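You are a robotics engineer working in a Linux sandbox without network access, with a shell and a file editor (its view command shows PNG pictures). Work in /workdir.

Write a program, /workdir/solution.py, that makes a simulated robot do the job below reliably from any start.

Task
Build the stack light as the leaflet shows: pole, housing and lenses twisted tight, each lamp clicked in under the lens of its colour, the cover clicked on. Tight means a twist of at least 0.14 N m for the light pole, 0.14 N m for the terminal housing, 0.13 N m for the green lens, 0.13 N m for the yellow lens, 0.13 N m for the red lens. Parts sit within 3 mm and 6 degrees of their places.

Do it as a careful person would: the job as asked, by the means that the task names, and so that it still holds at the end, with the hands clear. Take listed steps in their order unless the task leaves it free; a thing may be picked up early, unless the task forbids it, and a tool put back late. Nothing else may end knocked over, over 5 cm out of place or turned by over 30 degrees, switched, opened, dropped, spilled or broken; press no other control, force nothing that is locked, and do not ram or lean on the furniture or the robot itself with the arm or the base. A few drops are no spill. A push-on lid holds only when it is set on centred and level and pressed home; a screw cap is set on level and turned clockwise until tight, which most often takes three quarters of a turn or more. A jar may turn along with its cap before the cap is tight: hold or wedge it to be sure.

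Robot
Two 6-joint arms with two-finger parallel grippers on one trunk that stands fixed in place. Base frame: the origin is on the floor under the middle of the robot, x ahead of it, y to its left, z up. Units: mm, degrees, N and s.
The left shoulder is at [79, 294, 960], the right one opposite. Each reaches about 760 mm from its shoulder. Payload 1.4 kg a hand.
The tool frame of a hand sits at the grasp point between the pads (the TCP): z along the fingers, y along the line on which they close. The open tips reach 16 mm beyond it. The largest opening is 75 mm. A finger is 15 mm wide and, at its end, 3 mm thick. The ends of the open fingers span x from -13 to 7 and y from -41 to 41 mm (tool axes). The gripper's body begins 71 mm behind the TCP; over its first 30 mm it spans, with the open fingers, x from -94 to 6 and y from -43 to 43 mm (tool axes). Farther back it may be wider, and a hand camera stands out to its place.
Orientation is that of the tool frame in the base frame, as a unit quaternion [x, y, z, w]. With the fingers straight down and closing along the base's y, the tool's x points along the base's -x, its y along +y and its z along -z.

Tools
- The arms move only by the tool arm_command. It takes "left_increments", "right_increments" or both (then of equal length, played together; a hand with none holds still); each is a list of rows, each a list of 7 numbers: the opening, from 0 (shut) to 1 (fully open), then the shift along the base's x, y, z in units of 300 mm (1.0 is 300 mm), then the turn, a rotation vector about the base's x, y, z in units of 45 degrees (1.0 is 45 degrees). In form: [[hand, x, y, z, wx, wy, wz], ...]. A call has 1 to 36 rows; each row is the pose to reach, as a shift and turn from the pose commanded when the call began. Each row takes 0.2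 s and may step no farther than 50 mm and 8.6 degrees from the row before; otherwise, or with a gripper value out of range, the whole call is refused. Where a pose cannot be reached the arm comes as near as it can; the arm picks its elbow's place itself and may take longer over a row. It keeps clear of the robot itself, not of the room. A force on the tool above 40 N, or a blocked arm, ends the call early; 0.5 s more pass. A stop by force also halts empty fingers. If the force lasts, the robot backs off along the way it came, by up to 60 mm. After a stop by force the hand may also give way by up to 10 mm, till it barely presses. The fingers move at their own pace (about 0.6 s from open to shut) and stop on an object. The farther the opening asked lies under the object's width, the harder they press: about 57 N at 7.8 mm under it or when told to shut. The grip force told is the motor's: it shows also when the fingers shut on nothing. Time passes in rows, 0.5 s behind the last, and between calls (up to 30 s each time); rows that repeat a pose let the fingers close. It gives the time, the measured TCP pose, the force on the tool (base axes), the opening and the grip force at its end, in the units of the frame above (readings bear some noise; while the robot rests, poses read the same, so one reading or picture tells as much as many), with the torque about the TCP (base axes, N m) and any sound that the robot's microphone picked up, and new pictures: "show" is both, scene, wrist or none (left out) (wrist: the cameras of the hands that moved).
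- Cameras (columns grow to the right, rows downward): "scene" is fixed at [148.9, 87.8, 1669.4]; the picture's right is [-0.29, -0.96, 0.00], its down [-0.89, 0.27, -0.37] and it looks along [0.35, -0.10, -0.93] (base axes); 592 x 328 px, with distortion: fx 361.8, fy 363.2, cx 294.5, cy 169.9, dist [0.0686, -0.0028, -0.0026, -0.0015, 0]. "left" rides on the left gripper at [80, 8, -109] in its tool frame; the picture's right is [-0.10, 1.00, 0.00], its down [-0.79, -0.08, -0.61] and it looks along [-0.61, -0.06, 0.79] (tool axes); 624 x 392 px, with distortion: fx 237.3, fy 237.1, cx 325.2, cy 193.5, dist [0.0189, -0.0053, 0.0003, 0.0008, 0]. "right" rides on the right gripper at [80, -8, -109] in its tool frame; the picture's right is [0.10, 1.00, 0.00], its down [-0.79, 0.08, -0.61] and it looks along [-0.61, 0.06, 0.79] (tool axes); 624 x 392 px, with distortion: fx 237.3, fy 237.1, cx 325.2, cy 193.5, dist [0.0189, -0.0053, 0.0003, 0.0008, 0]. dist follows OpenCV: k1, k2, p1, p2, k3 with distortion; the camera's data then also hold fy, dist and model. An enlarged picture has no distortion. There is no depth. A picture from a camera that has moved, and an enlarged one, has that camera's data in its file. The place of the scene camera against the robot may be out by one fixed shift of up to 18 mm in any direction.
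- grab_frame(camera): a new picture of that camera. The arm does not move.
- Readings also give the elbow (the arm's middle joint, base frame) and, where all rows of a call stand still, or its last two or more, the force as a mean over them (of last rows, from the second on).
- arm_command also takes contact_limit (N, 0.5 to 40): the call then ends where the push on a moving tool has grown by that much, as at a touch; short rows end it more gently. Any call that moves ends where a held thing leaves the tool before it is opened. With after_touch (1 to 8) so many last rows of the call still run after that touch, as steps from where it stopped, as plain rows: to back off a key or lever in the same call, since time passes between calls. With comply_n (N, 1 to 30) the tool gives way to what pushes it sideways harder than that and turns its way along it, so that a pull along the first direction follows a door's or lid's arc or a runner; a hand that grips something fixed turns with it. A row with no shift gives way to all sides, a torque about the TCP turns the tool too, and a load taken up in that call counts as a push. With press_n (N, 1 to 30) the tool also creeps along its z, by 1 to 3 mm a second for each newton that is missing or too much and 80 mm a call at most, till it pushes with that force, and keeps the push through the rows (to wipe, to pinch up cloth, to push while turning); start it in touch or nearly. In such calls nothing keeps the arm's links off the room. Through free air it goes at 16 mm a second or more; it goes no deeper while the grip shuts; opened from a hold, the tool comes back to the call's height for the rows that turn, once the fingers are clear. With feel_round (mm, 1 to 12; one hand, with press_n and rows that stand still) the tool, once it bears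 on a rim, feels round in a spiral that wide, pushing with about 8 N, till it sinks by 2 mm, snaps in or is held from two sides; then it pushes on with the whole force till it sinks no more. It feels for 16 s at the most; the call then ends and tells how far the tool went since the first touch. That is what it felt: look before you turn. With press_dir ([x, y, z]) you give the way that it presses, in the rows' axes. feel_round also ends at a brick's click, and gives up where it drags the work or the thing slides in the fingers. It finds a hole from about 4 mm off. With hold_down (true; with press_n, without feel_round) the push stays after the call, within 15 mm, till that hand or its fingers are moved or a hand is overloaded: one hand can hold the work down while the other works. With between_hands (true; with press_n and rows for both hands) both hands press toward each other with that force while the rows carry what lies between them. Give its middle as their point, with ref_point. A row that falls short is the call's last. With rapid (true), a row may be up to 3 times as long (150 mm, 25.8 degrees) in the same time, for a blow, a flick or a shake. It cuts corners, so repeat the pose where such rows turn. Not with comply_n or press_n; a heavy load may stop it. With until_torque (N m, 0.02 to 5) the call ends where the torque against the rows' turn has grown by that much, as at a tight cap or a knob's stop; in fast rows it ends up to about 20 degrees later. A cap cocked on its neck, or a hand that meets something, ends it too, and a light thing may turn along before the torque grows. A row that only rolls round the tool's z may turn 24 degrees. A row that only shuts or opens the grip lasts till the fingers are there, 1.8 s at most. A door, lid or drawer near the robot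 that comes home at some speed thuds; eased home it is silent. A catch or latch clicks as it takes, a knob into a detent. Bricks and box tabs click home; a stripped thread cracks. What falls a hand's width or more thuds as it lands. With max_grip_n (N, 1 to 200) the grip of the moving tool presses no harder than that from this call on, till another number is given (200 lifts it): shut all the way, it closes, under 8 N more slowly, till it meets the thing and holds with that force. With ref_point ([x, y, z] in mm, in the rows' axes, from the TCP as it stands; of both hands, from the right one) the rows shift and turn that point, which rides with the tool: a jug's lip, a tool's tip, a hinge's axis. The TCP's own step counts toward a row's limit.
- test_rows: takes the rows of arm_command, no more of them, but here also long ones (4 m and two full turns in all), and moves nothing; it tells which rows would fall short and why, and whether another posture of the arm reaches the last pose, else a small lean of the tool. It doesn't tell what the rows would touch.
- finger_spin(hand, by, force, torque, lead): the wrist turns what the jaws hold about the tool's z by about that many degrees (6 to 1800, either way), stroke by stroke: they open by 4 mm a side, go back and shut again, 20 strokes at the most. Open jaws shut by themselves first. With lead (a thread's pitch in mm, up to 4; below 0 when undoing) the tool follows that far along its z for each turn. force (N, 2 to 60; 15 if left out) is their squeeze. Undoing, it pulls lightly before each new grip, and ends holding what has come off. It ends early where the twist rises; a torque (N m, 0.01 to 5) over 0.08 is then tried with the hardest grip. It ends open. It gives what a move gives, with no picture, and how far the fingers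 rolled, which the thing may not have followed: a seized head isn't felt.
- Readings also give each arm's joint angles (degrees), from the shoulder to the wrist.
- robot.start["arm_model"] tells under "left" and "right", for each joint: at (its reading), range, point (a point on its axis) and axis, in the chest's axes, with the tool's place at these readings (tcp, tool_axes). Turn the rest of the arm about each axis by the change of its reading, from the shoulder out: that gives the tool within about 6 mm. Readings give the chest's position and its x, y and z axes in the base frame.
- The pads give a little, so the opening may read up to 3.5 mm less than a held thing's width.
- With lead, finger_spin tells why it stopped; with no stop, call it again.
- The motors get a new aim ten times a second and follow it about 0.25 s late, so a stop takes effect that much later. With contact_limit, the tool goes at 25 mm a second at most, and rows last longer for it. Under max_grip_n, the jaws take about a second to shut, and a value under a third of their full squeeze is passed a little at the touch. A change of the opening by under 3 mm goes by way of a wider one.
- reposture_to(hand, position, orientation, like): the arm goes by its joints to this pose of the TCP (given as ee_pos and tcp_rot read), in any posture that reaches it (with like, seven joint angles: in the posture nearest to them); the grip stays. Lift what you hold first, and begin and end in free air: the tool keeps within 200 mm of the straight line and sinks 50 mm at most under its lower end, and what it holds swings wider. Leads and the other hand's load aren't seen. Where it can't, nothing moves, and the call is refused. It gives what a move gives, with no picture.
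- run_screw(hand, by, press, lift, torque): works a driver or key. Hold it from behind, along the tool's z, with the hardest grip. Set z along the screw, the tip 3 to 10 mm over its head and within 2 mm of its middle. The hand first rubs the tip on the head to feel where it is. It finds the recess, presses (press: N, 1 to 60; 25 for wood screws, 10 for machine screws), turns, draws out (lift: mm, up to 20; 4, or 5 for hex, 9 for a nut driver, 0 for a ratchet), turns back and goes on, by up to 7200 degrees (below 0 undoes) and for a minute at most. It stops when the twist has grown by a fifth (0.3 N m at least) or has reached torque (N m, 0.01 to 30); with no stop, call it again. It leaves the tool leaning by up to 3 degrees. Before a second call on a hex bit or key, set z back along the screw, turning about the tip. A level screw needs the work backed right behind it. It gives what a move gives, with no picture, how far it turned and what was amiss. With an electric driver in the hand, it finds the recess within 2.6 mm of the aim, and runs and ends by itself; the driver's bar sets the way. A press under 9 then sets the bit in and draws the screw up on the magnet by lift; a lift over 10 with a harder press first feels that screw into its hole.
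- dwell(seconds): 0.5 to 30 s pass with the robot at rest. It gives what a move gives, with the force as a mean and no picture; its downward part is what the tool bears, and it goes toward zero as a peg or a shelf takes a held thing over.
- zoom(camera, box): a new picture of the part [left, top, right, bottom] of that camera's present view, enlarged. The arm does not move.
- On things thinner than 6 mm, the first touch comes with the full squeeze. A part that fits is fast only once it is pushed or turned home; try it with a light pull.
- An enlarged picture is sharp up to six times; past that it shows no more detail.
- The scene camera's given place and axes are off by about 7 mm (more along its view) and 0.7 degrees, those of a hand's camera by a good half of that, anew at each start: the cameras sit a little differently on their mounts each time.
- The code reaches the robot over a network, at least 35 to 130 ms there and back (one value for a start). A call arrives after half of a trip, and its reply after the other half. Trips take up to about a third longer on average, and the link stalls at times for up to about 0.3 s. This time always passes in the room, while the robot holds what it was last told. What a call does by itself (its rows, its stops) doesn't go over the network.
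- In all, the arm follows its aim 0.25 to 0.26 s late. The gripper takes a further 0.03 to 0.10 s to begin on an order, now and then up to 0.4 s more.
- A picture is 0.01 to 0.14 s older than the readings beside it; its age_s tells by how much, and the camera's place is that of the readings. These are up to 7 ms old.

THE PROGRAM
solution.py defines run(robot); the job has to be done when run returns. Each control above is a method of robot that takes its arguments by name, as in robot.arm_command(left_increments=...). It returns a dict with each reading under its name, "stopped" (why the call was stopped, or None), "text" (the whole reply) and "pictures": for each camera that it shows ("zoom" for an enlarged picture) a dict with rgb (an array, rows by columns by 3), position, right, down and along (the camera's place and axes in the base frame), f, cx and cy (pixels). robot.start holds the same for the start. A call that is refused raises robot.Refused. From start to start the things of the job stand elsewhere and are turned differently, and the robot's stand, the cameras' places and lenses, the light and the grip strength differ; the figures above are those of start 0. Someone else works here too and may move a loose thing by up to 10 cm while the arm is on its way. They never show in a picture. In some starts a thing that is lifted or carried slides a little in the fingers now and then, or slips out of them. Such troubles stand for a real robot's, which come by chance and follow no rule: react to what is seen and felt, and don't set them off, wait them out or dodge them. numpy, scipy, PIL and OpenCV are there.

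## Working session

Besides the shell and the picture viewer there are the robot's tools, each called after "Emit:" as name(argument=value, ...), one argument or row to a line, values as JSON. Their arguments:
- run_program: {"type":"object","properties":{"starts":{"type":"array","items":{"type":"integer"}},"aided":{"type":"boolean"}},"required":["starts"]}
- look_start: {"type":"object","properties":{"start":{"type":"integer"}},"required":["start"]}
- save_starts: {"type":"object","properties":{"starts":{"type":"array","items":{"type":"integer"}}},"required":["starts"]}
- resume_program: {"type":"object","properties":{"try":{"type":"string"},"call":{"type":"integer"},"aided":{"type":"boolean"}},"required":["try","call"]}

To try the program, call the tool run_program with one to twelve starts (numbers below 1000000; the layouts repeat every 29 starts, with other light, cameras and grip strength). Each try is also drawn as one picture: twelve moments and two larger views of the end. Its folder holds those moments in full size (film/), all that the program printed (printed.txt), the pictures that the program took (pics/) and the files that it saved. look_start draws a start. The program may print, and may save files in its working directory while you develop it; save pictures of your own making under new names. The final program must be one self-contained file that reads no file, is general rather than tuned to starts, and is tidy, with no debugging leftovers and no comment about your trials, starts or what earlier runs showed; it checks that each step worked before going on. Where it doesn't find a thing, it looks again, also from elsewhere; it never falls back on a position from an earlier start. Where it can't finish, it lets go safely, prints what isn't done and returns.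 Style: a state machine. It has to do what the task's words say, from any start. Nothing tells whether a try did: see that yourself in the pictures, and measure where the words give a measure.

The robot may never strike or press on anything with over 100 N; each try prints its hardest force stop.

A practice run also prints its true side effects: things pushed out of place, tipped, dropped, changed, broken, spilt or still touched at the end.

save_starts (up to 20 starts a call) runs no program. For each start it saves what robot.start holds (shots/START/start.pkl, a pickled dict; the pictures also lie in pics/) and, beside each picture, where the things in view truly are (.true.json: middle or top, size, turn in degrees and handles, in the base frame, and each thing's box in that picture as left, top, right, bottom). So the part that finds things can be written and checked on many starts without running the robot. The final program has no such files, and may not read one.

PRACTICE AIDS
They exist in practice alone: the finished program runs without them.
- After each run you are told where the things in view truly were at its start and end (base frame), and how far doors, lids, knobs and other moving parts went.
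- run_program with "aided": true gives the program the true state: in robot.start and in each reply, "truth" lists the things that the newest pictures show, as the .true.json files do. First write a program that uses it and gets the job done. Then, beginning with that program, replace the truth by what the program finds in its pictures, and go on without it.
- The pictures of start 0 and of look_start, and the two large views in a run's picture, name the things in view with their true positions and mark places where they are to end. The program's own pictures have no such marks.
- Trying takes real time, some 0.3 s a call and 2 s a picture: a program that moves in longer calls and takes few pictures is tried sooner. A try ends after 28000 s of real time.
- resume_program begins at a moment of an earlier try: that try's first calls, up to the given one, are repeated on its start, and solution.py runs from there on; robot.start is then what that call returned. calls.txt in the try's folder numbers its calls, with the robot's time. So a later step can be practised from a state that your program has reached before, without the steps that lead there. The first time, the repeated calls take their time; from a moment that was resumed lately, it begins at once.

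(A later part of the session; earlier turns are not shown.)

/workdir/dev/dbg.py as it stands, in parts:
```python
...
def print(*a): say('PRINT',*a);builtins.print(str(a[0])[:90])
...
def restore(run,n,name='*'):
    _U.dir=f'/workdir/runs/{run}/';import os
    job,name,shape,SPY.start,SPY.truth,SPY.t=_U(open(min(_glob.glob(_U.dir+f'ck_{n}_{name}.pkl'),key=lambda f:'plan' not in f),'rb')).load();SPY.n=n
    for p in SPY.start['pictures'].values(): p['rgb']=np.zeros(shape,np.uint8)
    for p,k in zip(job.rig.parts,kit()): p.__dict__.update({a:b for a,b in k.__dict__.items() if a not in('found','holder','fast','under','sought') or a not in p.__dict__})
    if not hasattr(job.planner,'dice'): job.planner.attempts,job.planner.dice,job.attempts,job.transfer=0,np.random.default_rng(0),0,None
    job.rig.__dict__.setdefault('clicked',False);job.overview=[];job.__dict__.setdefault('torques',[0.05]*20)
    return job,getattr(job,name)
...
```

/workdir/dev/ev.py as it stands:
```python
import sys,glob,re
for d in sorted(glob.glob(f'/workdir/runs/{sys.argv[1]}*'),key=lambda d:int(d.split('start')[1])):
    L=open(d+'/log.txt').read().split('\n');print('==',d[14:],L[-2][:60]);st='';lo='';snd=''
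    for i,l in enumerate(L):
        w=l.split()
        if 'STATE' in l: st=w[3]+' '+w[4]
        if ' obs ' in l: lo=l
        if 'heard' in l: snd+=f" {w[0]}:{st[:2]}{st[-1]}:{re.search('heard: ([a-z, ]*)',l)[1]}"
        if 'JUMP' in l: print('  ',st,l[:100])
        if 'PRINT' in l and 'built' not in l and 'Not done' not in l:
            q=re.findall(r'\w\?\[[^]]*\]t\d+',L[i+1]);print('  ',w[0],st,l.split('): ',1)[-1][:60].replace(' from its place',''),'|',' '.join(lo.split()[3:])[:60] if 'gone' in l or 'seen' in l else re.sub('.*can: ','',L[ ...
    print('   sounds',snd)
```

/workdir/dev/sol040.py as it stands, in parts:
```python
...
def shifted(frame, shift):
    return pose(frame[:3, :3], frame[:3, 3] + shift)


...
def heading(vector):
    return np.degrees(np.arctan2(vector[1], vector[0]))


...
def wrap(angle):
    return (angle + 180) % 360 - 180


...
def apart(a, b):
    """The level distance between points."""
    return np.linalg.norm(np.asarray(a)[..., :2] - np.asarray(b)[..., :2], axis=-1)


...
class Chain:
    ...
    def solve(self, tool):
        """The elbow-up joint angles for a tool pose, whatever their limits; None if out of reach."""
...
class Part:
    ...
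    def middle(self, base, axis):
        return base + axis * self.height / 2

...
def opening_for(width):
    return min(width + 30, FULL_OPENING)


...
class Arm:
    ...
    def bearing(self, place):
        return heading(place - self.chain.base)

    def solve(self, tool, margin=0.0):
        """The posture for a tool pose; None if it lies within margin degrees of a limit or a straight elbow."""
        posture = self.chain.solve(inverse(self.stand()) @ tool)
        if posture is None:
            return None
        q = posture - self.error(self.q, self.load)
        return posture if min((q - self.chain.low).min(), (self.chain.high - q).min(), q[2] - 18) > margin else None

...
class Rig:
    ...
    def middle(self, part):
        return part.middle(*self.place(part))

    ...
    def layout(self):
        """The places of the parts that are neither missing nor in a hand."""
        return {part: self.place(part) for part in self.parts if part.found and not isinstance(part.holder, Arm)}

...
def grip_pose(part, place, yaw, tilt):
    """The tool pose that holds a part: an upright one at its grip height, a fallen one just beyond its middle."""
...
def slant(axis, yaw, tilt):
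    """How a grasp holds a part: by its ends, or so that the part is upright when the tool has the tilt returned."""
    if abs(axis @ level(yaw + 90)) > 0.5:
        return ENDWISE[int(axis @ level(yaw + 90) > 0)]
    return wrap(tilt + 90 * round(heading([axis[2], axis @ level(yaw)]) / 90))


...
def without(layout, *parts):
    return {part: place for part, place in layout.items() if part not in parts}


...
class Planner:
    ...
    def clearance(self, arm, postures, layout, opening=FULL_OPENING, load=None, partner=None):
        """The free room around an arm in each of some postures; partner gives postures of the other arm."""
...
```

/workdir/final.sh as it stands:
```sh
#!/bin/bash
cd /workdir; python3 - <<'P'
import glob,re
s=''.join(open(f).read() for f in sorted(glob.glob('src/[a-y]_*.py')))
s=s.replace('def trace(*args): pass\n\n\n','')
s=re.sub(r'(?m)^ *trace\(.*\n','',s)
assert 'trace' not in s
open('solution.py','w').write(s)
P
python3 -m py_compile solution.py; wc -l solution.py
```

Emit:
run_program(
  starts=[1046,1047,1048,1049,1050,1051,1052,1053,1054,1055,1056,1057],
)

```text
start 1046: the program ran to its end; ended at 4028 s after 1369 calls; force stops 0; side effects: none; picture: runs/040_start1046/film.png
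truly, at the start (base frame, mm): light foot middle [465.0, -80.0, 754.0], turned 147.0 degrees; light pole middle [455.0, 163.0, 769.0], turned 157.0 degrees; terminal housing middle [307.0, -93.0, 760.0], turned -32.0 degrees; green lamp insert middle [480.0, 53.0, 757.0], turned 39.0 degrees; green lens middle [757.0, -151.0, 766.0], turned 85.0 degrees; yellow lamp insert middle [600.0, -76.0, 757.0], turned -105.0 degrees; yellow lens middle [332.0, 10.0, 766.0], turned -55.0 degrees; red lamp insert middle [616.0, -199.0, 757.0], turned 5.0 degrees; red lens middle [439.0, -200.0, 766.0], turned 146.0 degrees; top cover middle [562.0, -14.0, 747.0], turned 46.0 degrees; guard post middle [292.0, 178.0, 755.0], turned -45.0 degrees; guard post middle [240.0, 222.0, 755.0], turned -45.0 degrees; guard post middle [188.0, 265.0, 755.0], turned -45.0 degrees; lamp holder middle [559.0, -255.0, 747.0], turned -45.0 degrees
truly, at the end (base frame, mm): light foot middle [501.0, 85.0, 755.0], turned -74.0 degrees; light pole middle [455.0, 163.0, 769.0], turned 157.0 degrees; terminal housing middle [307.0, -93.0, 760.0], turned -32.0 degrees; green lamp insert middle [261.0, 485.0, 748.0], turned 91.0 degrees; green lens middle [757.0, -151.0, 766.0], turned 85.0 degrees; yellow lamp insert middle [600.0, -76.0, 757.0], turned -105.0 degrees; yellow lens middle [332.0, 10.0, 766.0], turned -55.0 degrees; red lamp insert middle [616.0, -199.0, 757.0], turned 5.0 degrees; red lens middle [439.0, -200.0, 766.0], turned 146.0 degrees; top cover middle [562.0, -14.0, 747.0], turned 46.0 degrees; guard post middle [240.0, 222.0, 755.0], turned -45.0 degrees; guard post middle [188.0, 265.0, 755.0], turned -45.0 degrees; guard post middle [292.0, 178.0, 755.0], turned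 -45.0 degrees; bench guard leaflet middle [250.0, 660.0, 873.0], turned -45.0 degrees; lamp holder middle [559.0, -255.0, 747.0], turned -45.0 degrees; guard foot middle [60.0, 470.0, 753.0], turned -45.0 degrees
set_down (light foot): stopped in row 8 (left hand): the held thing left the tool; the com
search (light foot): a part was not found
search (light foot): a part was not found
search (light foot): a part was not found
search (light foot): a part was not found
search (light foot): a part was not found
search (light foot): a part was not found
search (light foot): a part was not found
search (light foot): a part was not found
search (light foot): a part was not found
search (light foot): a part was not found
search (light foot): a part was not found
search (light foot): a part was not found
search (light foot): a part was not found
search (light foot): a part was not found
search (light foot): a part was not found
search (light foot): a part was not found
search (light foot): a part was not found
search (light foot): a part was not found
search (light foot): a part was not found
search (light foot): a part was not found
search (light foot): a part was not found
search (light foot): a part was not found
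search (light foot): a part was not found
Not done: light foot, light pole, terminal housing, green lamp, green lens, yellow lamp, y

start 1047: the program ran to its end; ended at 1314 s after 660 calls; force stops 0; side effects: none; picture: runs/040_start1047/film.png
truly, at the start (base frame, mm): light foot middle [657.0, 21.0, 754.0], turned -61.0 degrees; light pole middle [388.0, 218.0, 769.0], turned -156.0 degrees; terminal housing middle [349.0, 321.0, 760.0], turned 92.0 degrees; green lamp insert middle [527.0, -85.0, 757.0], turned 127.0 degrees; green lens middle [518.0, 173.0, 766.0], turned 164.0 degrees; yellow lamp insert middle [520.0, -38.0, 757.0], turned 113.0 degrees; yellow lens middle [475.0, 39.0, 766.0], turned 145.0 degrees; red lamp insert middle [596.0, -194.0, 757.0], turned -29.0 degrees; red lens middle [386.0, 9.0, 766.0], turned 22.0 degrees; top cover middle [277.0, 164.0, 747.0], turned -98.0 degrees; guard post middle [222.0, 319.0, 755.0], turned -45.0 degrees; guard post middle [169.0, 363.0, 755.0], turned -45.0 degrees; guard post middle [117.0, 407.0, 755.0], turned -45.0 degrees; stack light leaflet middle [597.0, 351.0, 873.0], turned -48.0 degrees; lamp holder middle [488.0, -113.0, 747.0], turned -45.0 degrees
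truly, at the end (base frame, mm): light foot middle [331.0, 89.0, 754.0], turned 164.0 degrees; light pole middle [331.0, 89.0, 790.0], turned 69.0 degrees; terminal housing middle [331.0, 89.0, 830.0], turned -49.0 degrees; green lens middle [331.0, 89.0, 871.0], turned -24.0 degrees; yellow lens middle [331.0, 89.0, 917.0], turned 10.0 degrees; red lens middle [331.0, 89.0, 963.0], turned -114.0 degrees; top cover middle [331.0, 89.0, 991.0], turned -69.0 degrees; guard post middle [222.0, 319.0, 755.0], turned -45.0 degrees; guard post middle [169.0, 363.0, 755.0], turned -45.0 degrees; stack light leaflet middle [597.0, 351.0, 873.0], turned -48.0 degrees; guard post middle [117.0, 407.0, 755.0], turned -45.0 degrees; lamp holder middle [488.0, -113.0, 747.0], turned -45.0 degrees
The stack light is built.

start 1048: the program ran to its end; ended at 1494 s after 744 calls; force stops 0; side effects: none; picture: runs/040_start1048/film.png
truly, at the start (base frame, mm): light foot middle [462.0, 109.0, 754.0], turned -137.0 degrees; light pole middle [394.0, 249.0, 769.0], turned 77.0 degrees; terminal housing middle [344.0, 51.0, 760.0], turned -155.0 degrees; green lamp insert middle [345.0, -31.0, 757.0], turned 46.0 degrees; green lens middle [684.0, -82.0, 766.0], turned 14.0 degrees; yellow lamp insert middle [594.0, 34.0, 757.0], turned -104.0 degrees; yellow lens middle [555.0, 178.0, 766.0], turned 35.0 degrees; red lamp insert middle [304.0, -40.0, 757.0], turned -149.0 degrees; red lens middle [416.0, -6.0, 766.0], turned 52.0 degrees; top cover middle [634.0, 90.0, 747.0], turned 150.0 degrees; guard post middle [222.0, 319.0, 755.0], turned -45.0 degrees; lamp holder middle [488.0, -113.0, 747.0], turned -45.0 degrees; stack light leaflet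 middle [731.0, 269.0, 873.0], turned -39.0 degrees
truly, at the end (base frame, mm): light foot middle [312.0, 150.0, 754.0], turned 111.0 degrees; light pole middle [312.0, 150.0, 790.0], turned -60.0 degrees; terminal housing middle [312.0, 150.0, 830.0], turned 121.0 degrees; green lens middle [312.0, 150.0, 871.0], turned -139.0 degrees; yellow lens middle [312.0, 150.0, 917.0], turned -121.0 degrees; red lens middle [312.0, 150.0, 963.0], turned 16.0 degrees; top cover middle [312.0, 150.0, 991.0], turned 138.0 degrees; lamp holder middle [488.0, -113.0, 747.0], turned -45.0 degrees
pick (light pole): stopped in row 10 (left hand): the held thing left the tool; the comman
pick (green lamp): the red lens is gone from its place
The stack light is built.

start 1049: the program ran to its end; ended at 1481 s after 742 calls; force stops 0; side effects: none; picture: runs/040_start1049/film.png
truly, at the start (base frame, mm): light foot middle [490.0, 117.0, 754.0], turned 27.0 degrees; light pole middle [507.0, -106.0, 769.0], turned -5.0 degrees; terminal housing middle [294.0, -119.0, 760.0], turned 71.0 degrees; green lamp insert middle [509.0, -174.0, 757.0], turned 92.0 degrees; green lens middle [508.0, -38.0, 766.0], turned -114.0 degrees; yellow lamp insert middle [372.0, 57.0, 757.0], turned 140.0 degrees; yellow lens middle [578.0, -175.0, 766.0], turned -124.0 degrees; red lamp insert middle [602.0, 54.0, 757.0], turned 121.0 degrees; red lens middle [512.0, 260.0, 766.0], turned -96.0 degrees; top cover middle [596.0, 242.0, 747.0], turned 161.0 degrees; lamp holder middle [365.0, -125.0, 747.0], turned -90.0 degrees; guard post middle [482.0, 369.0, 755.0], turned -90.0 degrees; guard post middle [476.0, 437.0, 755.0], turned -90.0 degrees; guard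 post middle [470.0, 505.0, 755.0], turned -90.0 degrees
truly, at the end (base frame, mm): light foot middle [363.0, 251.0, 754.0], turned -69.0 degrees; terminal housing middle [363.0, 251.0, 830.0], turned -19.0 degrees; green lens middle [363.0, 251.0, 871.0], turned 109.0 degrees; yellow lens middle [363.0, 251.0, 917.0], turned 157.0 degrees; red lens middle [363.0, 251.0, 963.0], turned 169.0 degrees; top cover middle [363.0, 251.0, 991.0], turned 159.0 degrees; guard post middle [482.0, 369.0, 755.0], turned -90.0 degrees; guard post middle [476.0, 437.0, 755.0], turned -90.0 degrees; guard post middle [470.0, 505.0, 755.0], turned -90.0 degrees; lamp holder middle [365.0, -125.0, 747.0], turned -90.0 degrees
The stack light is built.

start 1050: the program ran to its end; ended at 1636 s after 795 calls; force stops 0; side effects: none; picture: runs/040_start1050/film.png
truly, at the start (base frame, mm): light foot middle [563.0, 25.0, 754.0], turned -101.0 degrees; light pole middle [415.0, -50.0, 769.0], turned 88.0 degrees; terminal housing middle [417.0, 162.0, 760.0], turned -160.0 degrees; green lamp insert middle [348.0, -45.0, 757.0], turned -61.0 degrees; green lens middle [480.0, 98.0, 766.0], turned 151.0 degrees; yellow lamp insert middle [457.0, -32.0, 757.0], turned -57.0 degrees; yellow lens middle [270.0, -7.0, 766.0], turned -124.0 degrees; red lamp insert middle [346.0, 37.0, 757.0], turned 60.0 degrees; red lens middle [583.0, -139.0, 766.0], turned -108.0 degrees; top cover middle [325.0, 226.0, 747.0], turned -143.0 degrees; lamp holder middle [488.0, -184.0, 747.0], turned -45.0 degrees; guard post middle [117.0, 336.0, 755.0], turned -45.0 degrees; guard post middle [169.0, 292.0, 755.0], turned -45.0 degrees; bench guard leaflet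 middle [179.0, 731.0, 873.0], turned -45.0 degrees; guard post middle [222.0, 249.0, 755.0], turned -45.0 degrees
truly, at the end (base frame, mm): light foot middle [283.0, 121.0, 754.0], turned 118.0 degrees; light pole middle [283.0, 121.0, 790.0], turned -57.0 degrees; terminal housing middle [283.0, 121.0, 830.0], turned 89.0 degrees; green lens middle [283.0, 121.0, 871.0], turned -26.0 degrees; yellow lens middle [283.0, 121.0, 917.0], turned 126.0 degrees; red lens middle [283.0, 121.0, 963.0], turned 154.0 degrees; top cover middle [283.0, 121.0, 991.0], turned -155.0 degrees; guard post middle [222.0, 249.0, 755.0], turned -45.0 degrees; lamp holder middle [488.0, -184.0, 747.0], turned -45.0 degrees; stack light leaflet middle [674.0, 227.0, 873.0], turned -51.0 degrees
pick (terminal housing): stopped in row 10 (left hand): the held thing left the tool; the 
The stack light is built.

start 1051: the program ran to its end; ended at 1657 s after 779 calls; force stops 0; side effects: none; picture: runs/040_start1051/film.png
truly, at the start (base frame, mm): light foot middle [571.0, -124.0, 754.0], turned 39.0 degrees; light pole middle [438.0, 93.0, 769.0], turned 31.0 degrees; terminal housing middle [455.0, 229.0, 760.0], turned -125.0 degrees; green lamp insert middle [479.0, -12.0, 757.0], turned 8.0 degrees; green lens middle [365.0, 47.0, 766.0], turned -84.0 degrees; yellow lamp insert middle [452.0, -229.0, 757.0], turned 97.0 degrees; yellow lens middle [564.0, 144.0, 766.0], turned 173.0 degrees; red lamp insert middle [387.0, 114.0, 757.0], turned 129.0 degrees; red lens middle [622.0, 82.0, 766.0], turned 63.0 degrees; top cover middle [268.0, 212.0, 747.0], turned 150.0 degrees; lamp holder middle [417.0, -113.0, 747.0], turned -45.0 degrees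; guard post middle [151.0, 319.0, 755.0], turned -45.0 degrees; guard post middle [99.0, 363.0, 755.0], turned -45.0 degrees; stack light leaflet middle [608.0, 328.0, 873.0], turned -42.0 degrees
truly, at the end (base frame, mm): light foot middle [298.0, -61.0, 754.0], turned -38.0 degrees; light pole middle [298.0, -61.0, 790.0], turned -78.0 degrees; terminal housing middle [298.0, -61.0, 830.0], turned 91.0 degrees; green lens middle [298.0, -61.0, 871.0], turned 130.0 degrees; yellow lens middle [298.0, -61.0, 917.0], turned -20.0 degrees; red lens middle [298.0, -61.0, 963.0], turned -88.0 degrees; top cover middle [298.0, -61.0, 991.0], turned 127.0 degrees; stack light leaflet middle [608.0, 328.0, 873.0], turned -42.0 degrees; guard post middle [151.0, 319.0, 755.0], turned -45.0 degrees; guard post middle [99.0, 363.0, 755.0], turned -45.0 degrees; lamp holder middle [417.0, -113.0, 747.0], turned -45.0 degrees
The stack light is built.

start 1052: the program ran to its end; ended at 1518 s after 766 calls; force stops 0; side effects: none; picture: runs/040_start1052/film.png
truly, at the start (base frame, mm): light foot middle [482.0, 233.0, 754.0], turned -40.0 degrees; light pole middle [319.0, 107.0, 769.0], turned 45.0 degrees; terminal housing middle [380.0, 135.0, 760.0], turned 148.0 degrees; green lamp insert middle [715.0, -256.0, 757.0], turned 150.0 degrees; green lens middle [415.0, -77.0, 766.0], turned -48.0 degrees; yellow lamp insert middle [607.0, 32.0, 757.0], turned 114.0 degrees; yellow lens middle [467.0, 64.0, 766.0], turned 162.0 degrees; red lamp insert middle [677.0, 67.0, 757.0], turned 81.0 degrees; red lens middle [602.0, -109.0, 766.0], turned -35.0 degrees; top cover middle [557.0, 163.0, 747.0], turned 123.0 degrees; guard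 post middle [292.0, 249.0, 755.0], turned -45.0 degrees; guard post middle [240.0, 292.0, 755.0], turned -45.0 degrees; guard post middle [188.0, 336.0, 755.0], turned -45.0 degrees; lamp holder middle [559.0, -184.0, 747.0], turned -45.0 degrees
truly, at the end (base frame, mm): light foot middle [391.0, 231.0, 754.0], turned -142.0 degrees; terminal housing middle [391.0, 231.0, 830.0], turned 69.0 degrees; green lens middle [391.0, 231.0, 871.0], turned -178.0 degrees; yellow lens middle [391.0, 231.0, 917.0], turned 41.0 degrees; red lens middle [391.0, 231.0, 963.0], turned -96.0 degrees; top cover middle [391.0, 231.0, 991.0], turned 115.0 degrees; guard post middle [240.0, 292.0, 755.0], turned -45.0 degrees; guard post middle [292.0, 249.0, 755.0], turned -45.0 degrees; guard post middle [188.0, 336.0, 755.0], turned -45.0 degrees; lamp holder middle [559.0, -184.0, 747.0], turned -45.0 degrees; bench guard leaflet middle [250.0, 731.0, 873.0], turned -45.0 degrees; guard foot middle [60.0, 541.0, 753.0], turned -45.0 degrees
The stack light is built.

start 1053: the program ran to its end; ended at 681 s after 291 calls; force stops 0; side effects: none; picture: runs/040_start1053/film.png
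truly, at the start (base frame, mm): light foot middle [321.0, 136.0, 754.0], turned -28.0 degrees; light pole middle [414.0, 68.0, 769.0], turned 36.0 degrees; terminal housing middle [366.0, -34.0, 760.0], turned 145.0 degrees; green lamp insert middle [421.0, -199.0, 757.0], turned 71.0 degrees; green lens middle [453.0, -4.0, 766.0], turned 24.0 degrees; yellow lamp insert middle [515.0, -117.0, 757.0], turned 145.0 degrees; yellow lens middle [473.0, 104.0, 766.0], turned 114.0 degrees; red lamp insert middle [559.0, -119.0, 757.0], turned 132.0 degrees; red lens middle [696.0, -51.0, 766.0], turned 97.0 degrees; top cover middle [569.0, 46.0, 747.0], turned 114.0 degrees; guard post middle [222.0, 249.0, 755.0], turned -45.0 degrees; guard post middle [169.0, 292.0, 755.0], turned -45.0 degrees; guard post middle [117.0, 336.0, 755.0], turned -45.0 degrees; stack light leaflet middle [716.0, 166.0, 873.0], turned -44.0 degrees; lamp holder middle [488.0, -184.0, 747.0], turned -45.0 degrees
truly, at the end (base frame, mm): light foot middle [321.0, 137.0, 754.0], turned -31.0 degrees; light pole middle [321.0, 137.0, 790.0], turned 12.0 degrees; terminal housing middle [304.0, 202.0, 765.0], turned 58.0 degrees; green lamp insert middle [421.0, -199.0, 757.0], turned 71.0 degrees; green lens middle [453.0, -4.0, 766.0], turned 24.0 degrees; yellow lamp insert middle [515.0, -117.0, 757.0], turned 145.0 degrees; yellow lens middle [473.0, 104.0, 766.0], turned 114.0 degrees; red lamp insert middle [559.0, -119.0, 757.0], turned 132.0 degrees; red lens middle [696.0, -51.0, 766.0], turned 97.0 degrees; top cover middle [569.0, 46.0, 747.0], turned 114.0 degrees; guard post middle [222.0, 249.0, 755.0], turned -45.0 degrees; guard post middle [169.0, 292.0, 755.0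], turned -45.0 degrees; guard post middle [117.0, 336.0, 755.0], turned -45.0 degrees; lamp holder middle [488.0, -184.0, 747.0], turned -45.0 degrees
set_on (terminal housing): stopped in row 10 (left hand): the held thing left the tool; th
fetch (terminal housing): no hand can get at it
fetch (terminal housing): no hand can get at it
fetch (terminal housing): no hand can get at it
fetch (terminal housing): no hand can get at it
fetch (terminal housing): no hand can get at it
fetch (terminal housing): no hand can get at it
fetch (terminal housing): no hand can get at it
fetch (terminal housing): no hand can get at it
fetch (terminal housing): no hand can get at it
fetch (terminal housing): no hand can get at it
fetch (terminal housing): no hand can get at it
fetch (terminal housing): no hand can get at it
fetch (terminal housing): no hand can get at it
fetch (terminal housing): no hand can get at it
fetch (terminal housing): no hand can get at it
fetch (terminal housing): no hand can get at it
fetch (terminal housing): no hand can get at it
fetch (terminal housing): no hand can get at it
fetch (terminal housing): no hand can get at it
fetch (terminal housing): no hand can get at it
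fetch (terminal housing): no hand can get at it
fetch (terminal housing): no hand can get at it
Not done: terminal housing, green lamp, green lens, yellow lamp, yellow lens, red lamp, re

start 1054: the program ran to its end; ended at 1822 s after 878 calls; force stops 0; side effects: none; picture: runs/040_start1054/film.png
truly, at the start (base frame, mm): light foot middle [482.0, -27.0, 754.0], turned 52.0 degrees; light pole middle [620.0, 30.0, 769.0], turned 176.0 degrees; terminal housing middle [446.0, 218.0, 760.0], turned 177.0 degrees; green lamp insert middle [352.0, 36.0, 757.0], turned 122.0 degrees; green lens middle [366.0, -60.0, 766.0], turned -89.0 degrees; yellow lamp insert middle [412.0, 98.0, 757.0], turned -66.0 degrees; yellow lens middle [220.0, 7.0, 766.0], turned 78.0 degrees; red lamp insert middle [673.0, -215.0, 757.0], turned 2.0 degrees; red lens middle [656.0, -125.0, 766.0], turned -60.0 degrees; top cover middle [539.0, 95.0, 747.0], turned 101.0 degrees; lamp holder middle [488.0, -184.0, 747.0], turned -45.0 degrees; guard post middle [117.0, 336.0, 755.0], turned -45.0 degrees; guard post middle [169.0, 292.0, 755.0], turned -45.0 degrees; guard post middle [222.0, 249.0, 755.0], turned -45.0 degrees; bench guard leaflet middle [180.0, 731.0, 873.0], turned -45.0 degrees
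truly, at the end (base frame, mm): light foot middle [310.0, 143.0, 754.0], turned -45.0 degrees; light pole middle [310.0, 143.0, 790.0], turned 56.0 degrees; terminal housing middle [310.0, 143.0, 830.0], turned -63.0 degrees; green lens middle [310.0, 143.0, 871.0], turned 128.0 degrees; yellow lens middle [310.0, 143.0, 917.0], turned -137.0 degrees; red lens middle [310.0, 143.0, 963.0], turned -145.0 degrees; top cover middle [310.0, 143.0, 991.0], turned 93.0 degrees; guard post middle [222.0, 249.0, 755.0], turned -45.0 degrees; lamp holder middle [488.0, -184.0, 747.0], turned -45.0 degrees
set_on (terminal housing): stopped in row 10 (left hand): the held thing left the tool; th
The stack light is built.

start 1055: the program ran to its end; ended at 1552 s after 774 calls; force stops 0; side effects: none; picture: runs/040_start1055/film.png
truly, at the start (base frame, mm): light foot middle [445.0, -4.0, 754.0], turned -144.0 degrees; light pole middle [286.0, -112.0, 769.0], turned 138.0 degrees; terminal housing middle [422.0, 119.0, 760.0], turned 70.0 degrees; green lamp insert middle [613.0, -6.0, 757.0], turned -128.0 degrees; green lens middle [746.0, -255.0, 766.0], turned -101.0 degrees; yellow lamp insert middle [588.0, -318.0, 757.0], turned -159.0 degrees; yellow lens middle [659.0, -85.0, 766.0], turned 179.0 degrees; red lamp insert middle [511.0, 50.0, 757.0], turned 176.0 degrees; red lens middle [331.0, -66.0, 766.0], turned -129.0 degrees; top cover middle [299.0, 69.0, 747.0], turned -70.0 degrees; guard post middle [257.0, 213.0, 755.0], turned -45.0 degrees; guard post middle [205.0, 257.0, 755.0], turned -45.0 degrees; lamp holder middle [523.0, -219.0, 747.0], turned -45.0 degrees; guard post middle [152.0, 301.0, 755.0], turned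 -45.0 degrees
truly, at the end (base frame, mm): light foot middle [346.0, 164.0, 754.0], turned 131.0 degrees; light pole middle [346.0, 164.0, 790.0], turned 144.0 degrees; terminal housing middle [346.0, 164.0, 830.0], turned -11.0 degrees; green lens middle [346.0, 164.0, 871.0], turned 164.0 degrees; yellow lens middle [346.0, 163.0, 917.0], turned 78.0 degrees; red lens middle [346.0, 163.0, 963.0], turned 144.0 degrees; top cover middle [346.0, 163.0, 991.0], turned -52.0 degrees; guard post middle [205.0, 257.0, 755.0], turned -45.0 degrees; guard post middle [257.0, 213.0, 755.0], turned -45.0 degrees; guard post middle [152.0, 301.0, 755.0], turned -45.0 degrees; lamp holder middle [523.0, -219.0, 747.0], turned -45.0 degrees; bench guard leaflet middle [215.0, 696.0, 873.0], turned -45.0 degrees; stack light leaflet middle [674.0, 256.0, 873.0], turned -41.0 degrees
The stack light is built.

start 1056: the program ran to its end; ended at 1465 s after 733 calls; force stops 0; side effects: none; picture: runs/040_start1056/film.png
truly, at the start (base frame, mm): light foot middle [512.0, 51.0, 754.0], turned -173.0 degrees; light pole middle [355.0, -70.0, 769.0], turned -132.0 degrees; terminal housing middle [409.0, 182.0, 760.0], turned 180.0 degrees; green lamp insert middle [477.0, 158.0, 757.0], turned -125.0 degrees; green lens middle [667.0, -75.0, 766.0], turned 147.0 degrees; yellow lamp insert middle [627.0, -188.0, 757.0], turned -111.0 degrees; yellow lens middle [459.0, 260.0, 766.0], turned 65.0 degrees; red lamp insert middle [489.0, 200.0, 757.0], turned 82.0 degrees; red lens middle [651.0, 104.0, 766.0], turned 72.0 degrees; top cover middle [336.0, 73.0, 747.0], turned -42.0 degrees; guard post middle [117.0, 407.0, 755.0], turned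 -45.0 degrees; guard post middle [169.0, 363.0, 755.0], turned -45.0 degrees; guard post middle [222.0, 319.0, 755.0], turned -45.0 degrees; bench guard leaflet middle [180.0, 802.0, 873.0], turned -45.0 degrees; cross rail middle [-39.0, 470.0, 755.0], turned -46.0 degrees; guard foot middle [-10.0, 612.0, 753.0], turned -45.0 degrees
truly, at the end (base frame, mm): light foot middle [343.0, 292.0, 754.0], turned 107.0 degrees; light pole middle [343.0, 292.0, 790.0], turned 169.0 degrees; terminal housing middle [343.0, 292.0, 830.0], turned 101.0 degrees; green lens middle [343.0, 292.0, 871.0], turned 46.0 degrees; yellow lens middle [343.0, 292.0, 917.0], turned -94.0 degrees; red lens middle [343.0, 292.0, 963.0], turned -26.0 degrees; top cover middle [343.0, 292.0, 991.0], turned -5.0 degrees; guard post middle [117.0, 407.0, 755.0], turned -45.0 degrees; lamp holder middle [488.0, -113.0, 747.0], turned -45.0 degrees
The stack light is built.

start 1057: the program ran to its end; ended at 1372 s after 696 calls; force stops 0; side effects: none; picture: runs/040_start1057/film.png
truly, at the start (base frame, mm): light foot middle [515.0, 75.0, 754.0], turned 98.0 degrees; light pole middle [278.0, -68.0, 769.0], turned -95.0 degrees; terminal housing middle [400.0, -28.0, 760.0], turned -57.0 degrees; green lamp insert middle [468.0, -54.0, 757.0], turned 15.0 degrees; green lens middle [332.0, 138.0, 766.0], turned 178.0 degrees; yellow lamp insert middle [531.0, -133.0, 757.0], turned 47.0 degrees; yellow lens middle [443.0, 179.0, 766.0], turned -176.0 degrees; red lamp insert middle [639.0, -169.0, 757.0], turned -49.0 degrees; red lens middle [559.0, -78.0, 766.0], turned -29.0 degrees; top cover middle [384.0, 306.0, 747.0], turned 136.0 degrees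; guard post middle [222.0, 249.0, 755.0], turned -45.0 degrees; lamp holder middle [488.0, -184.0, 747.0], turned -45.0 degrees; stack light leaflet middle [693.0, 242.0, 873.0], turned -49.0 degrees
truly, at the end (base frame, mm): light foot middle [329.0, 103.0, 754.0], turned -15.0 degrees; light pole middle [329.0, 103.0, 790.0], turned -152.0 degrees; terminal housing middle [329.0, 103.0, 830.0], turned -141.0 degrees; green lens middle [329.0, 103.0, 871.0], turned 6.0 degrees; yellow lens middle [329.0, 103.0, 917.0], turned 26.0 degrees; red lens middle [329.0, 103.0, 963.0], turned -143.0 degrees; top cover middle [329.0, 103.0, 991.0], turned 99.0 degrees; guard post middle [222.0, 249.0, 755.0], turned -45.0 degrees; lamp holder middle [488.0, -184.0, 747.0], turned -45.0 degrees
The stack light is built.
```

```bash
cd /workdir && ./final.sh; python3 dev/ev.py 040 | grep -v sounds | grep -v "not found\|no hand" | cut -c1-140 | head -50; grep -n "STATE\|PRINT" runs/040_start1046/log.txt | head -24 | cut -c1-130
```

```text
2097 solution.py
== 040_start1046 1369 4028s real 3526.25 cpu 1355.13
   50 set_down F stopped in row 8 (left hand): the held thing left the tool;  | 
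== 040_start1047 660 1314s real 1250.54 cpu 123.74
   set_on H 211 432s JUMP terminal housing 0.11 0.87 [ 1.49 -0.18 -0.16  0.    0.   -0.  ]
== 040_start1048 744 1494s real 1382.65 cpu 147.47
   73 pick P stopped in row 10 (left hand): the held thing left the tool; | 
   360 pick g the red lens is gone | left x1.0 g1.00 y0.96 Y1.00 r1.00 R0.00 C1.00
== 040_start1049 742 1481s real 1367.66 cpu 127.43
== 040_start1050 795 1636s real 1470.54 cpu 141.09
   249 pick H stopped in row 10 (left hand): the held thing left the tool; | 
== 040_start1051 779 1657s real 1525.43 cpu 134.34
   set_on y 482 1037s JUMP yellow lamp 0.67 0.81 [-0.47 -0.   -0.06 -0.    0.01  0.  ]
== 040_start1052 766 1518s real 1439.45 cpu 123.09
== 040_start1053 291 681s real 811.42 cpu 162.45
   189 set_on H stopped in row 10 (left hand): the held thing left the tool; | 
== 040_start1054 878 1822s real 1579.96 cpu 168.87
   230 set_on H stopped in row 10 (left hand): the held thing left the tool; | 
   set_down r 698 1443s JUMP red lamp 0.79 0.97 [-0.52  0.09  1.42 -0.01 -0.    0.01]
== 040_start1055 774 1552s real 1417.93 cpu 125.51
== 040_start1056 733 1465s real 1329.88 cpu 120.17
== 040_start1057 696 1372s real 1325.92 cpu 124.34
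1:0 0s STATE survey F  
34:38 68s STATE plan F  
35:38 68s STATE fetch F  
36:38 68s STATE pick F F left t25>25 [405. 345. 740.   0.   0.   1.] 
45:47 114s STATE set_down F  
47:50 118s PRINT set_down (light foot): stopped in row 8 (left hand): the held thing left the tool; the commanded pose is now the 
48:50 118s STATE recover F  
49:52 121s STATE plan F  
50:52 121s STATE search F  
176:110 296s PRINT search (light foot): a part was not found
177:110 296s STATE recover F  
178:110 296s STATE plan F  
179:110 296s STATE search F  
300:167 471s PRINT search (light foot): a part was not found
301:167 471s STATE recover F  
302:168 482s STATE plan F  
303:168 482s STATE search F  
444:223 638s PRINT search (light foot): a part was not found
445:223 638s STATE recover F  
446:224 649s STATE plan F  
447:224 649s STATE search F  
573:282 807s PRINT search (light foot): a part was not found
574:282 807s STATE recover F  
575:283 820s STATE plan F  
```

View /workdir/runs/040_start1046/film.png

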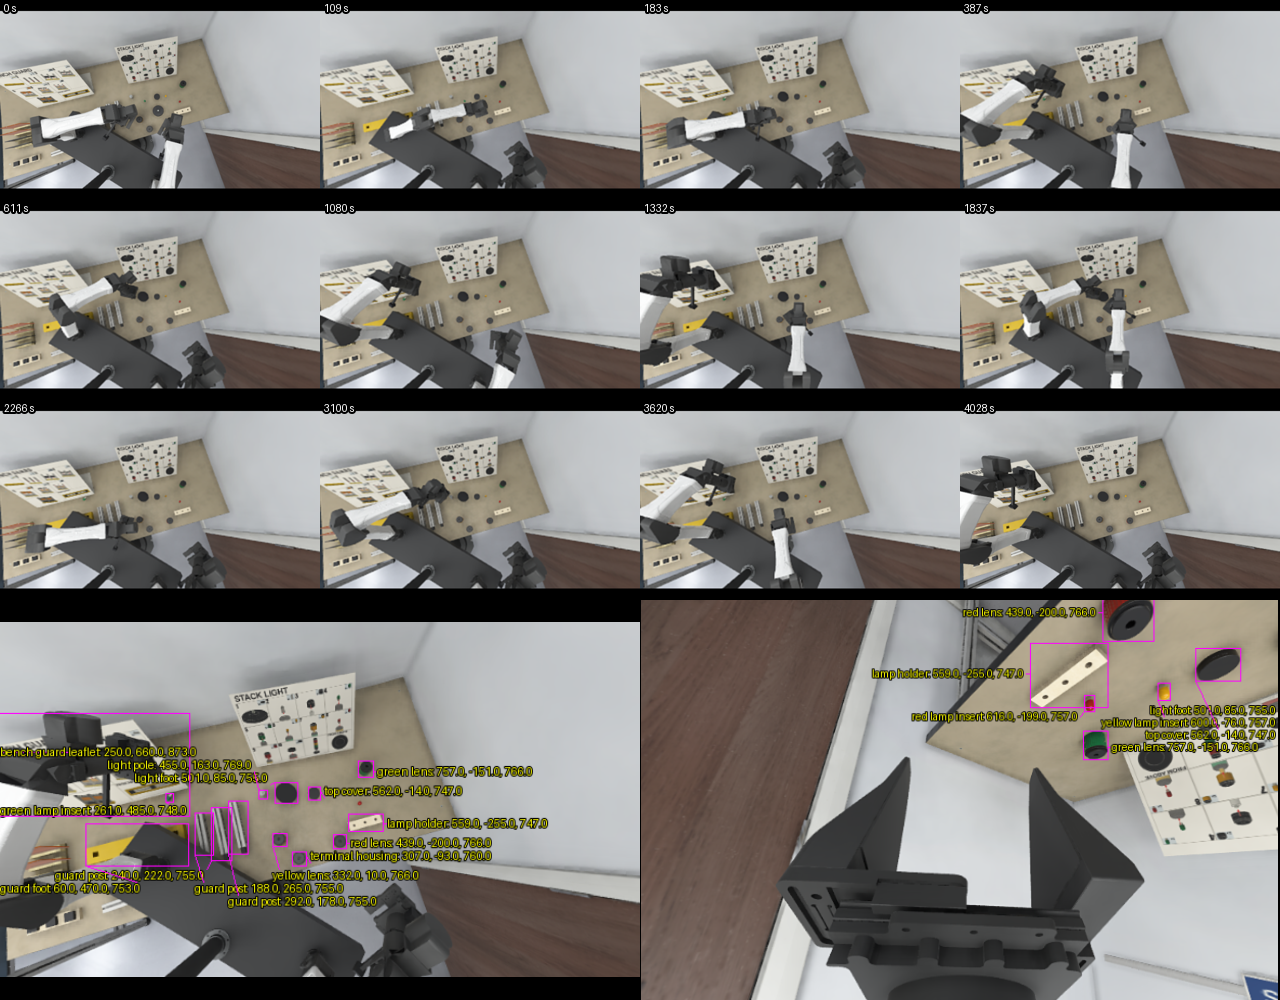

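View /workdir/runs/040_start1053/film.png

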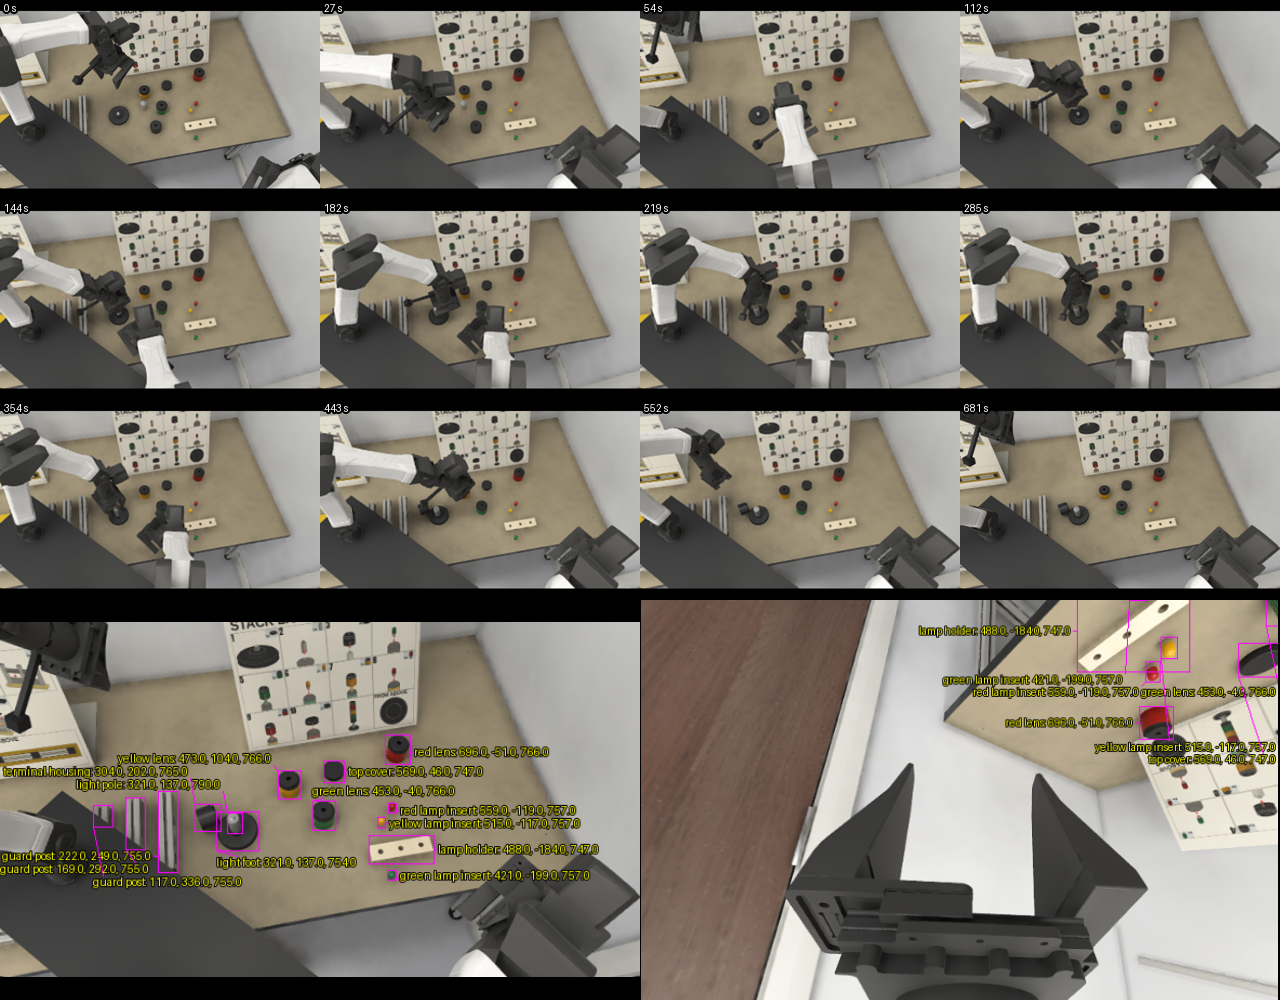

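```bash
cd /workdir && for d in runs/02[6-9]_* runs/03[0-48]_* runs/037_* runs/040_*; do if grep -q "left the tool" $d/printed.txt; then echo "$(basename $d) $(grep 'left the tool' $d/printed.txt | head -1 | sed 's/stopped in//; s/ hand).*/)/') | $(tail -1 $d/printed.txt | cut -c1-12)"; fi; done; ls -d runs/02[6-9]_* runs/03[0-48]_* runs/037_* runs/040_* | wc -l; cat dev/ck.py; ls runs/040_start1053 | grep ck_ | sort -t_ -k2 -n | sed -n 12,24p | tr '\n' ' '; cat src/f_space.py
```

```text
026_start19 pick (light foot):  row 10 (left) | Not done: gr
026_start24 set_down (light foot):  row 1 (left) | The stack li
027_start27 set_down (light foot):  row 32 (left) | The stack li
028_start209 set_on (top cover):  row 13 (left) | The stack li
029_start216 set_on (terminal housing):  row 9 (left) | Not done: te
034_start1020 pick (terminal housing):  row 9 (left) | The stack li
038_start1043 pick (light foot):  row 4 (left) | The stack li
037_start1032 pick (light pole):  row 10 (left) | The stack li
040_start1046 set_down (light foot):  row 8 (left) | Not done: li
040_start1048 pick (light pole):  row 10 (left) | The stack li
040_start1050 pick (terminal housing):  row 10 (left) | The stack li
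040_start1053 set_on (terminal housing):  row 10 (left) | Not done: te
040_start1054 set_on (terminal housing):  row 10 (left) | The stack li
133
from u import *
import types,io,time,os
sys.path.insert(0,'/workdir');import solution as S
S.SPY=types.SimpleNamespace(n=0,t=0,truth={});S.LOGF=sys.stdout
def cks(run,state): return sorted(int(f.split('ck_')[1].split('_')[0]) for f in glob.glob(f'/workdir/runs/{run}/ck_*_{state}.pkl'))
ck_191_search.pkl ck_214_fetch.pkl ck_214_plan.pkl ck_217_fetch.pkl ck_217_plan.pkl ck_217_recover.pkl ck_220_recover.pkl ck_221_fetch.pkl ck_221_plan.pkl ck_224_fetch.pkl ck_224_plan.pkl ck_224_recover.pkl ck_227_recover.pkl 

# ---------------------------------------------------------------- planning


class Space:
    """Where the table is bare, and how high the things stand that are no part of the kit."""
    CELL, LOW, HIGH = 5, np.array([-300, -900]), np.array([1000, 900])
    LEVELS = (0, 20, 40, 70, 110, 160, 220, 280)

    def __init__(self, rig, shots):
        self.cells = lattice(self.LOW, self.HIGH, self.CELL)
        heights = self.carve(shots, rig.layout())
        self.margins = inset(heights == 0) * self.CELL
        table = self.hull(self.margins > 10)
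        reach = np.min([apart(self.cells, arm.chain.base) for arm in rig.arms], axis=0)
        before_table = self.hull(table | (reach < 420)) & ~table
        self.heights = np.minimum(heights, np.where(before_table, 40, np.maximum(40, 1.5 * (reach - 270))))
        self.distances = [np.maximum(inset(self.heights <= height) - 0.5, 0) * self.CELL for height in self.LEVELS[:-1]]

    def carve(self, shots, layout):
        """For each cell, the lowest level through which the table was seen."""
        pictures = []
        for shot in shots:
            picture = np.where(shot.materials == HIDDEN, HIDDEN, OTHER).astype(np.uint8)
            picture[grown(shot.scene(layout).mask(shot.view), 2) & ~grown(picture == HIDDEN, 3)] = BLACK
            picture[grown(grown(shot.materials == TABLE, -2), 2)] = TABLE
            pictures.append(picture)
        heights = np.full(self.cells.shape[:2], self.LEVELS[-1])
        for height in self.LEVELS[-2::-1]:
            points = np.insert(self.cells, 2, TABLE_Z + height, axis=2)
            seen = np.array([sample(picture, shot.pixels(points), cv2.INTER_NEAREST)
                             for shot, picture in zip(shots, pictures)])
            free = (seen == TABLE).sum(0) + 0.5 * (seen == BLACK).sum(0) > (seen == OTHER).sum(0)
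            free |= (seen == TABLE).any(0) & (height > 0)
            for part, (base, _) in layout.items():
                free |= apart(self.cells, base) < part.radius + 8
            heights[grown(grown(grown(free, -2), 3), -1)] = height
        return heights

    @staticmethod
    def hull(mask):
        mask = mask.astype(np.uint8)
        return cv2.fillConvexPoly(mask, cv2.convexHull(cv2.findNonZero(mask)), 1) > 0

    def read(self, grid, points):
        index = np.clip(np.round((points[..., :2] - self.LOW) / self.CELL).astype(int), 0, np.array(grid.shape[::-1]) - 1)
        return grid[index[..., 1], index[..., 0]]

    def distance(self, points):
        """How far points are from the nearest foreign thing."""
        return np.min([np.hypot(self.read(grid, points), np.maximum(points[..., 2] - TABLE_Z - top, 0))
                       for grid, top in zip(self.distances, self.LEVELS[1:])], axis=0)

    def spots(self, radius):
        """Places with this much bare table around them."""
        return np.insert(self.cells[::3, ::3][self.margins[::3, ::3] > radius], 2, TABLE_Z, axis=1).astype(float)
```

```bash
cd /workdir && sed -i "s#sys.path.insert(0,'/workdir');import solution as S#S=types.ModuleType('solution');sys.modules['solution']=S;exec(compile(''.join(open(f).read() for f in sorted(glob.glob('/workdir/src/[a-y]_*.py'))+['/workdir/dev/dbg.py'])+os.environ.get('PATCH',''),'S','exec'),S.__dict__)#" dev/ck.py && cat > dev/t44.py <<'E'
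from ck import *
job,_=S.restore('040_start1053',214,'fetch');rig,pl=job.rig,job.planner;part=job.part;L=rig.layout();print(L[part],L[job.foot])
for arm in rig.arms:
  b=arm.bearing(L[part][0]);print(arm.hand,b,S.apart(L[part][0],arm.chain.base))
  for turn in S.wrap(S.heading(L[part][1])-b+np.arange(0,360,90)):
    o=[]
    for tilt in sorted(S.TILTS):
        tool=S.grip_pose(part,L[part],b+turn,tilt);ps=[arm.solve(S.shifted(tool,S.UP*l),2) for l in (0,35,70)]
        if any(p is None for p in ps):
            if ps[0] is not None: o.append(f'{tilt}:lift')
            continue
        e=S.slant(L[part][1],b+turn,tilt) in S.ENDWISE;w=part.height if e else part.width
        o.append(f'{tilt}:'+'/'.join(f'{pl.clearance(arm,ps,l,op).min():.0f}' for l,op in ((S.without(L,part),S.opening_for(w)),({},S.opening_for(w)),(S.without(L,part),w+10))))
    print(' ',round(turn),' '.join(o))
im=np.clip(255-pl.space.heights*3,0,255).astype(np.uint8);im=cv2.cvtColor(cv2.resize(im,None,fx=10,fy=10,interpolation=0),8)
for p,(b,a) in L.items(): cv2.circle(im,tuple(((p.middle(b,a)[:2]-pl.space.LOW)*2+5).astype(int).tolist()),int(p.radius*2),(0,0,255),2)
cv2.imwrite('v.png',im[1800:2600,900:1600][::-1][::2,::2])
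E
cd dev; python3 t44.py; python3 - <<'E'
import cv2,numpy as np
a=cv2.imread('/workdir/dev/v.png');b=cv2.imread('/workdir/runs/040_start1053/o0214.jpg');c=cv2.imread('/workdir/runs/040_start1053/o0213.jpg')
cv2.imwrite('/workdir/dev/v.png',np.hstack([a[:385],b[:385],c[:385]]))
E
```

```text
(array([289.66, 215.67, 765.05]), array([ 0.85, -0.53, -0.  ])) (array([323.01, 139.44, 740.01]), array([-0., -0.,  1.]))
left -20.19527859616095 244.53208169536788
  -12 -36:lift -31:-12/27/-12 -16:-12/28/-12 -8:-12/28/-12 0:-7/29/-7 8:-3/26/-2 16:-3/10/-2 25:-3/-3/-3 33:-12/-12/-12 41:-18/-18/-18 48:-21/-21/-21
  78 -42:-3/-1/-1 -36:-3/4/-1 -31:-3/4/-1 -16:-3/18/-0 -8:-3/24/-0 0:-3/28/0 8:-3/29/-0 16:-3/28/-1 25:-2/28/-2 33:-9/27/-4 41:-12/27/-9 48:-12/25/-11 54:-12/15/-12
  168 
  -102 -42:-12/7/-12 -36:-12/7/-10 -31:-12/8/-11 -16:-12/15/-9 -8:-12/20/-11 0:-7/26/-6 8:-3/29/-1 16:-3/28/-1 25:-3/28/-1 33:-3/27/-1
right 65.99383052697168 564.4022871571817
  -98 
  -8 25:-2/28/-2 33:-9/27/-4 41:-12/27/-9 48:-12/25/-11 54:-12/15/-12 59:-12/2/-11 64:-12/-12/-12
  82 
  172 
```

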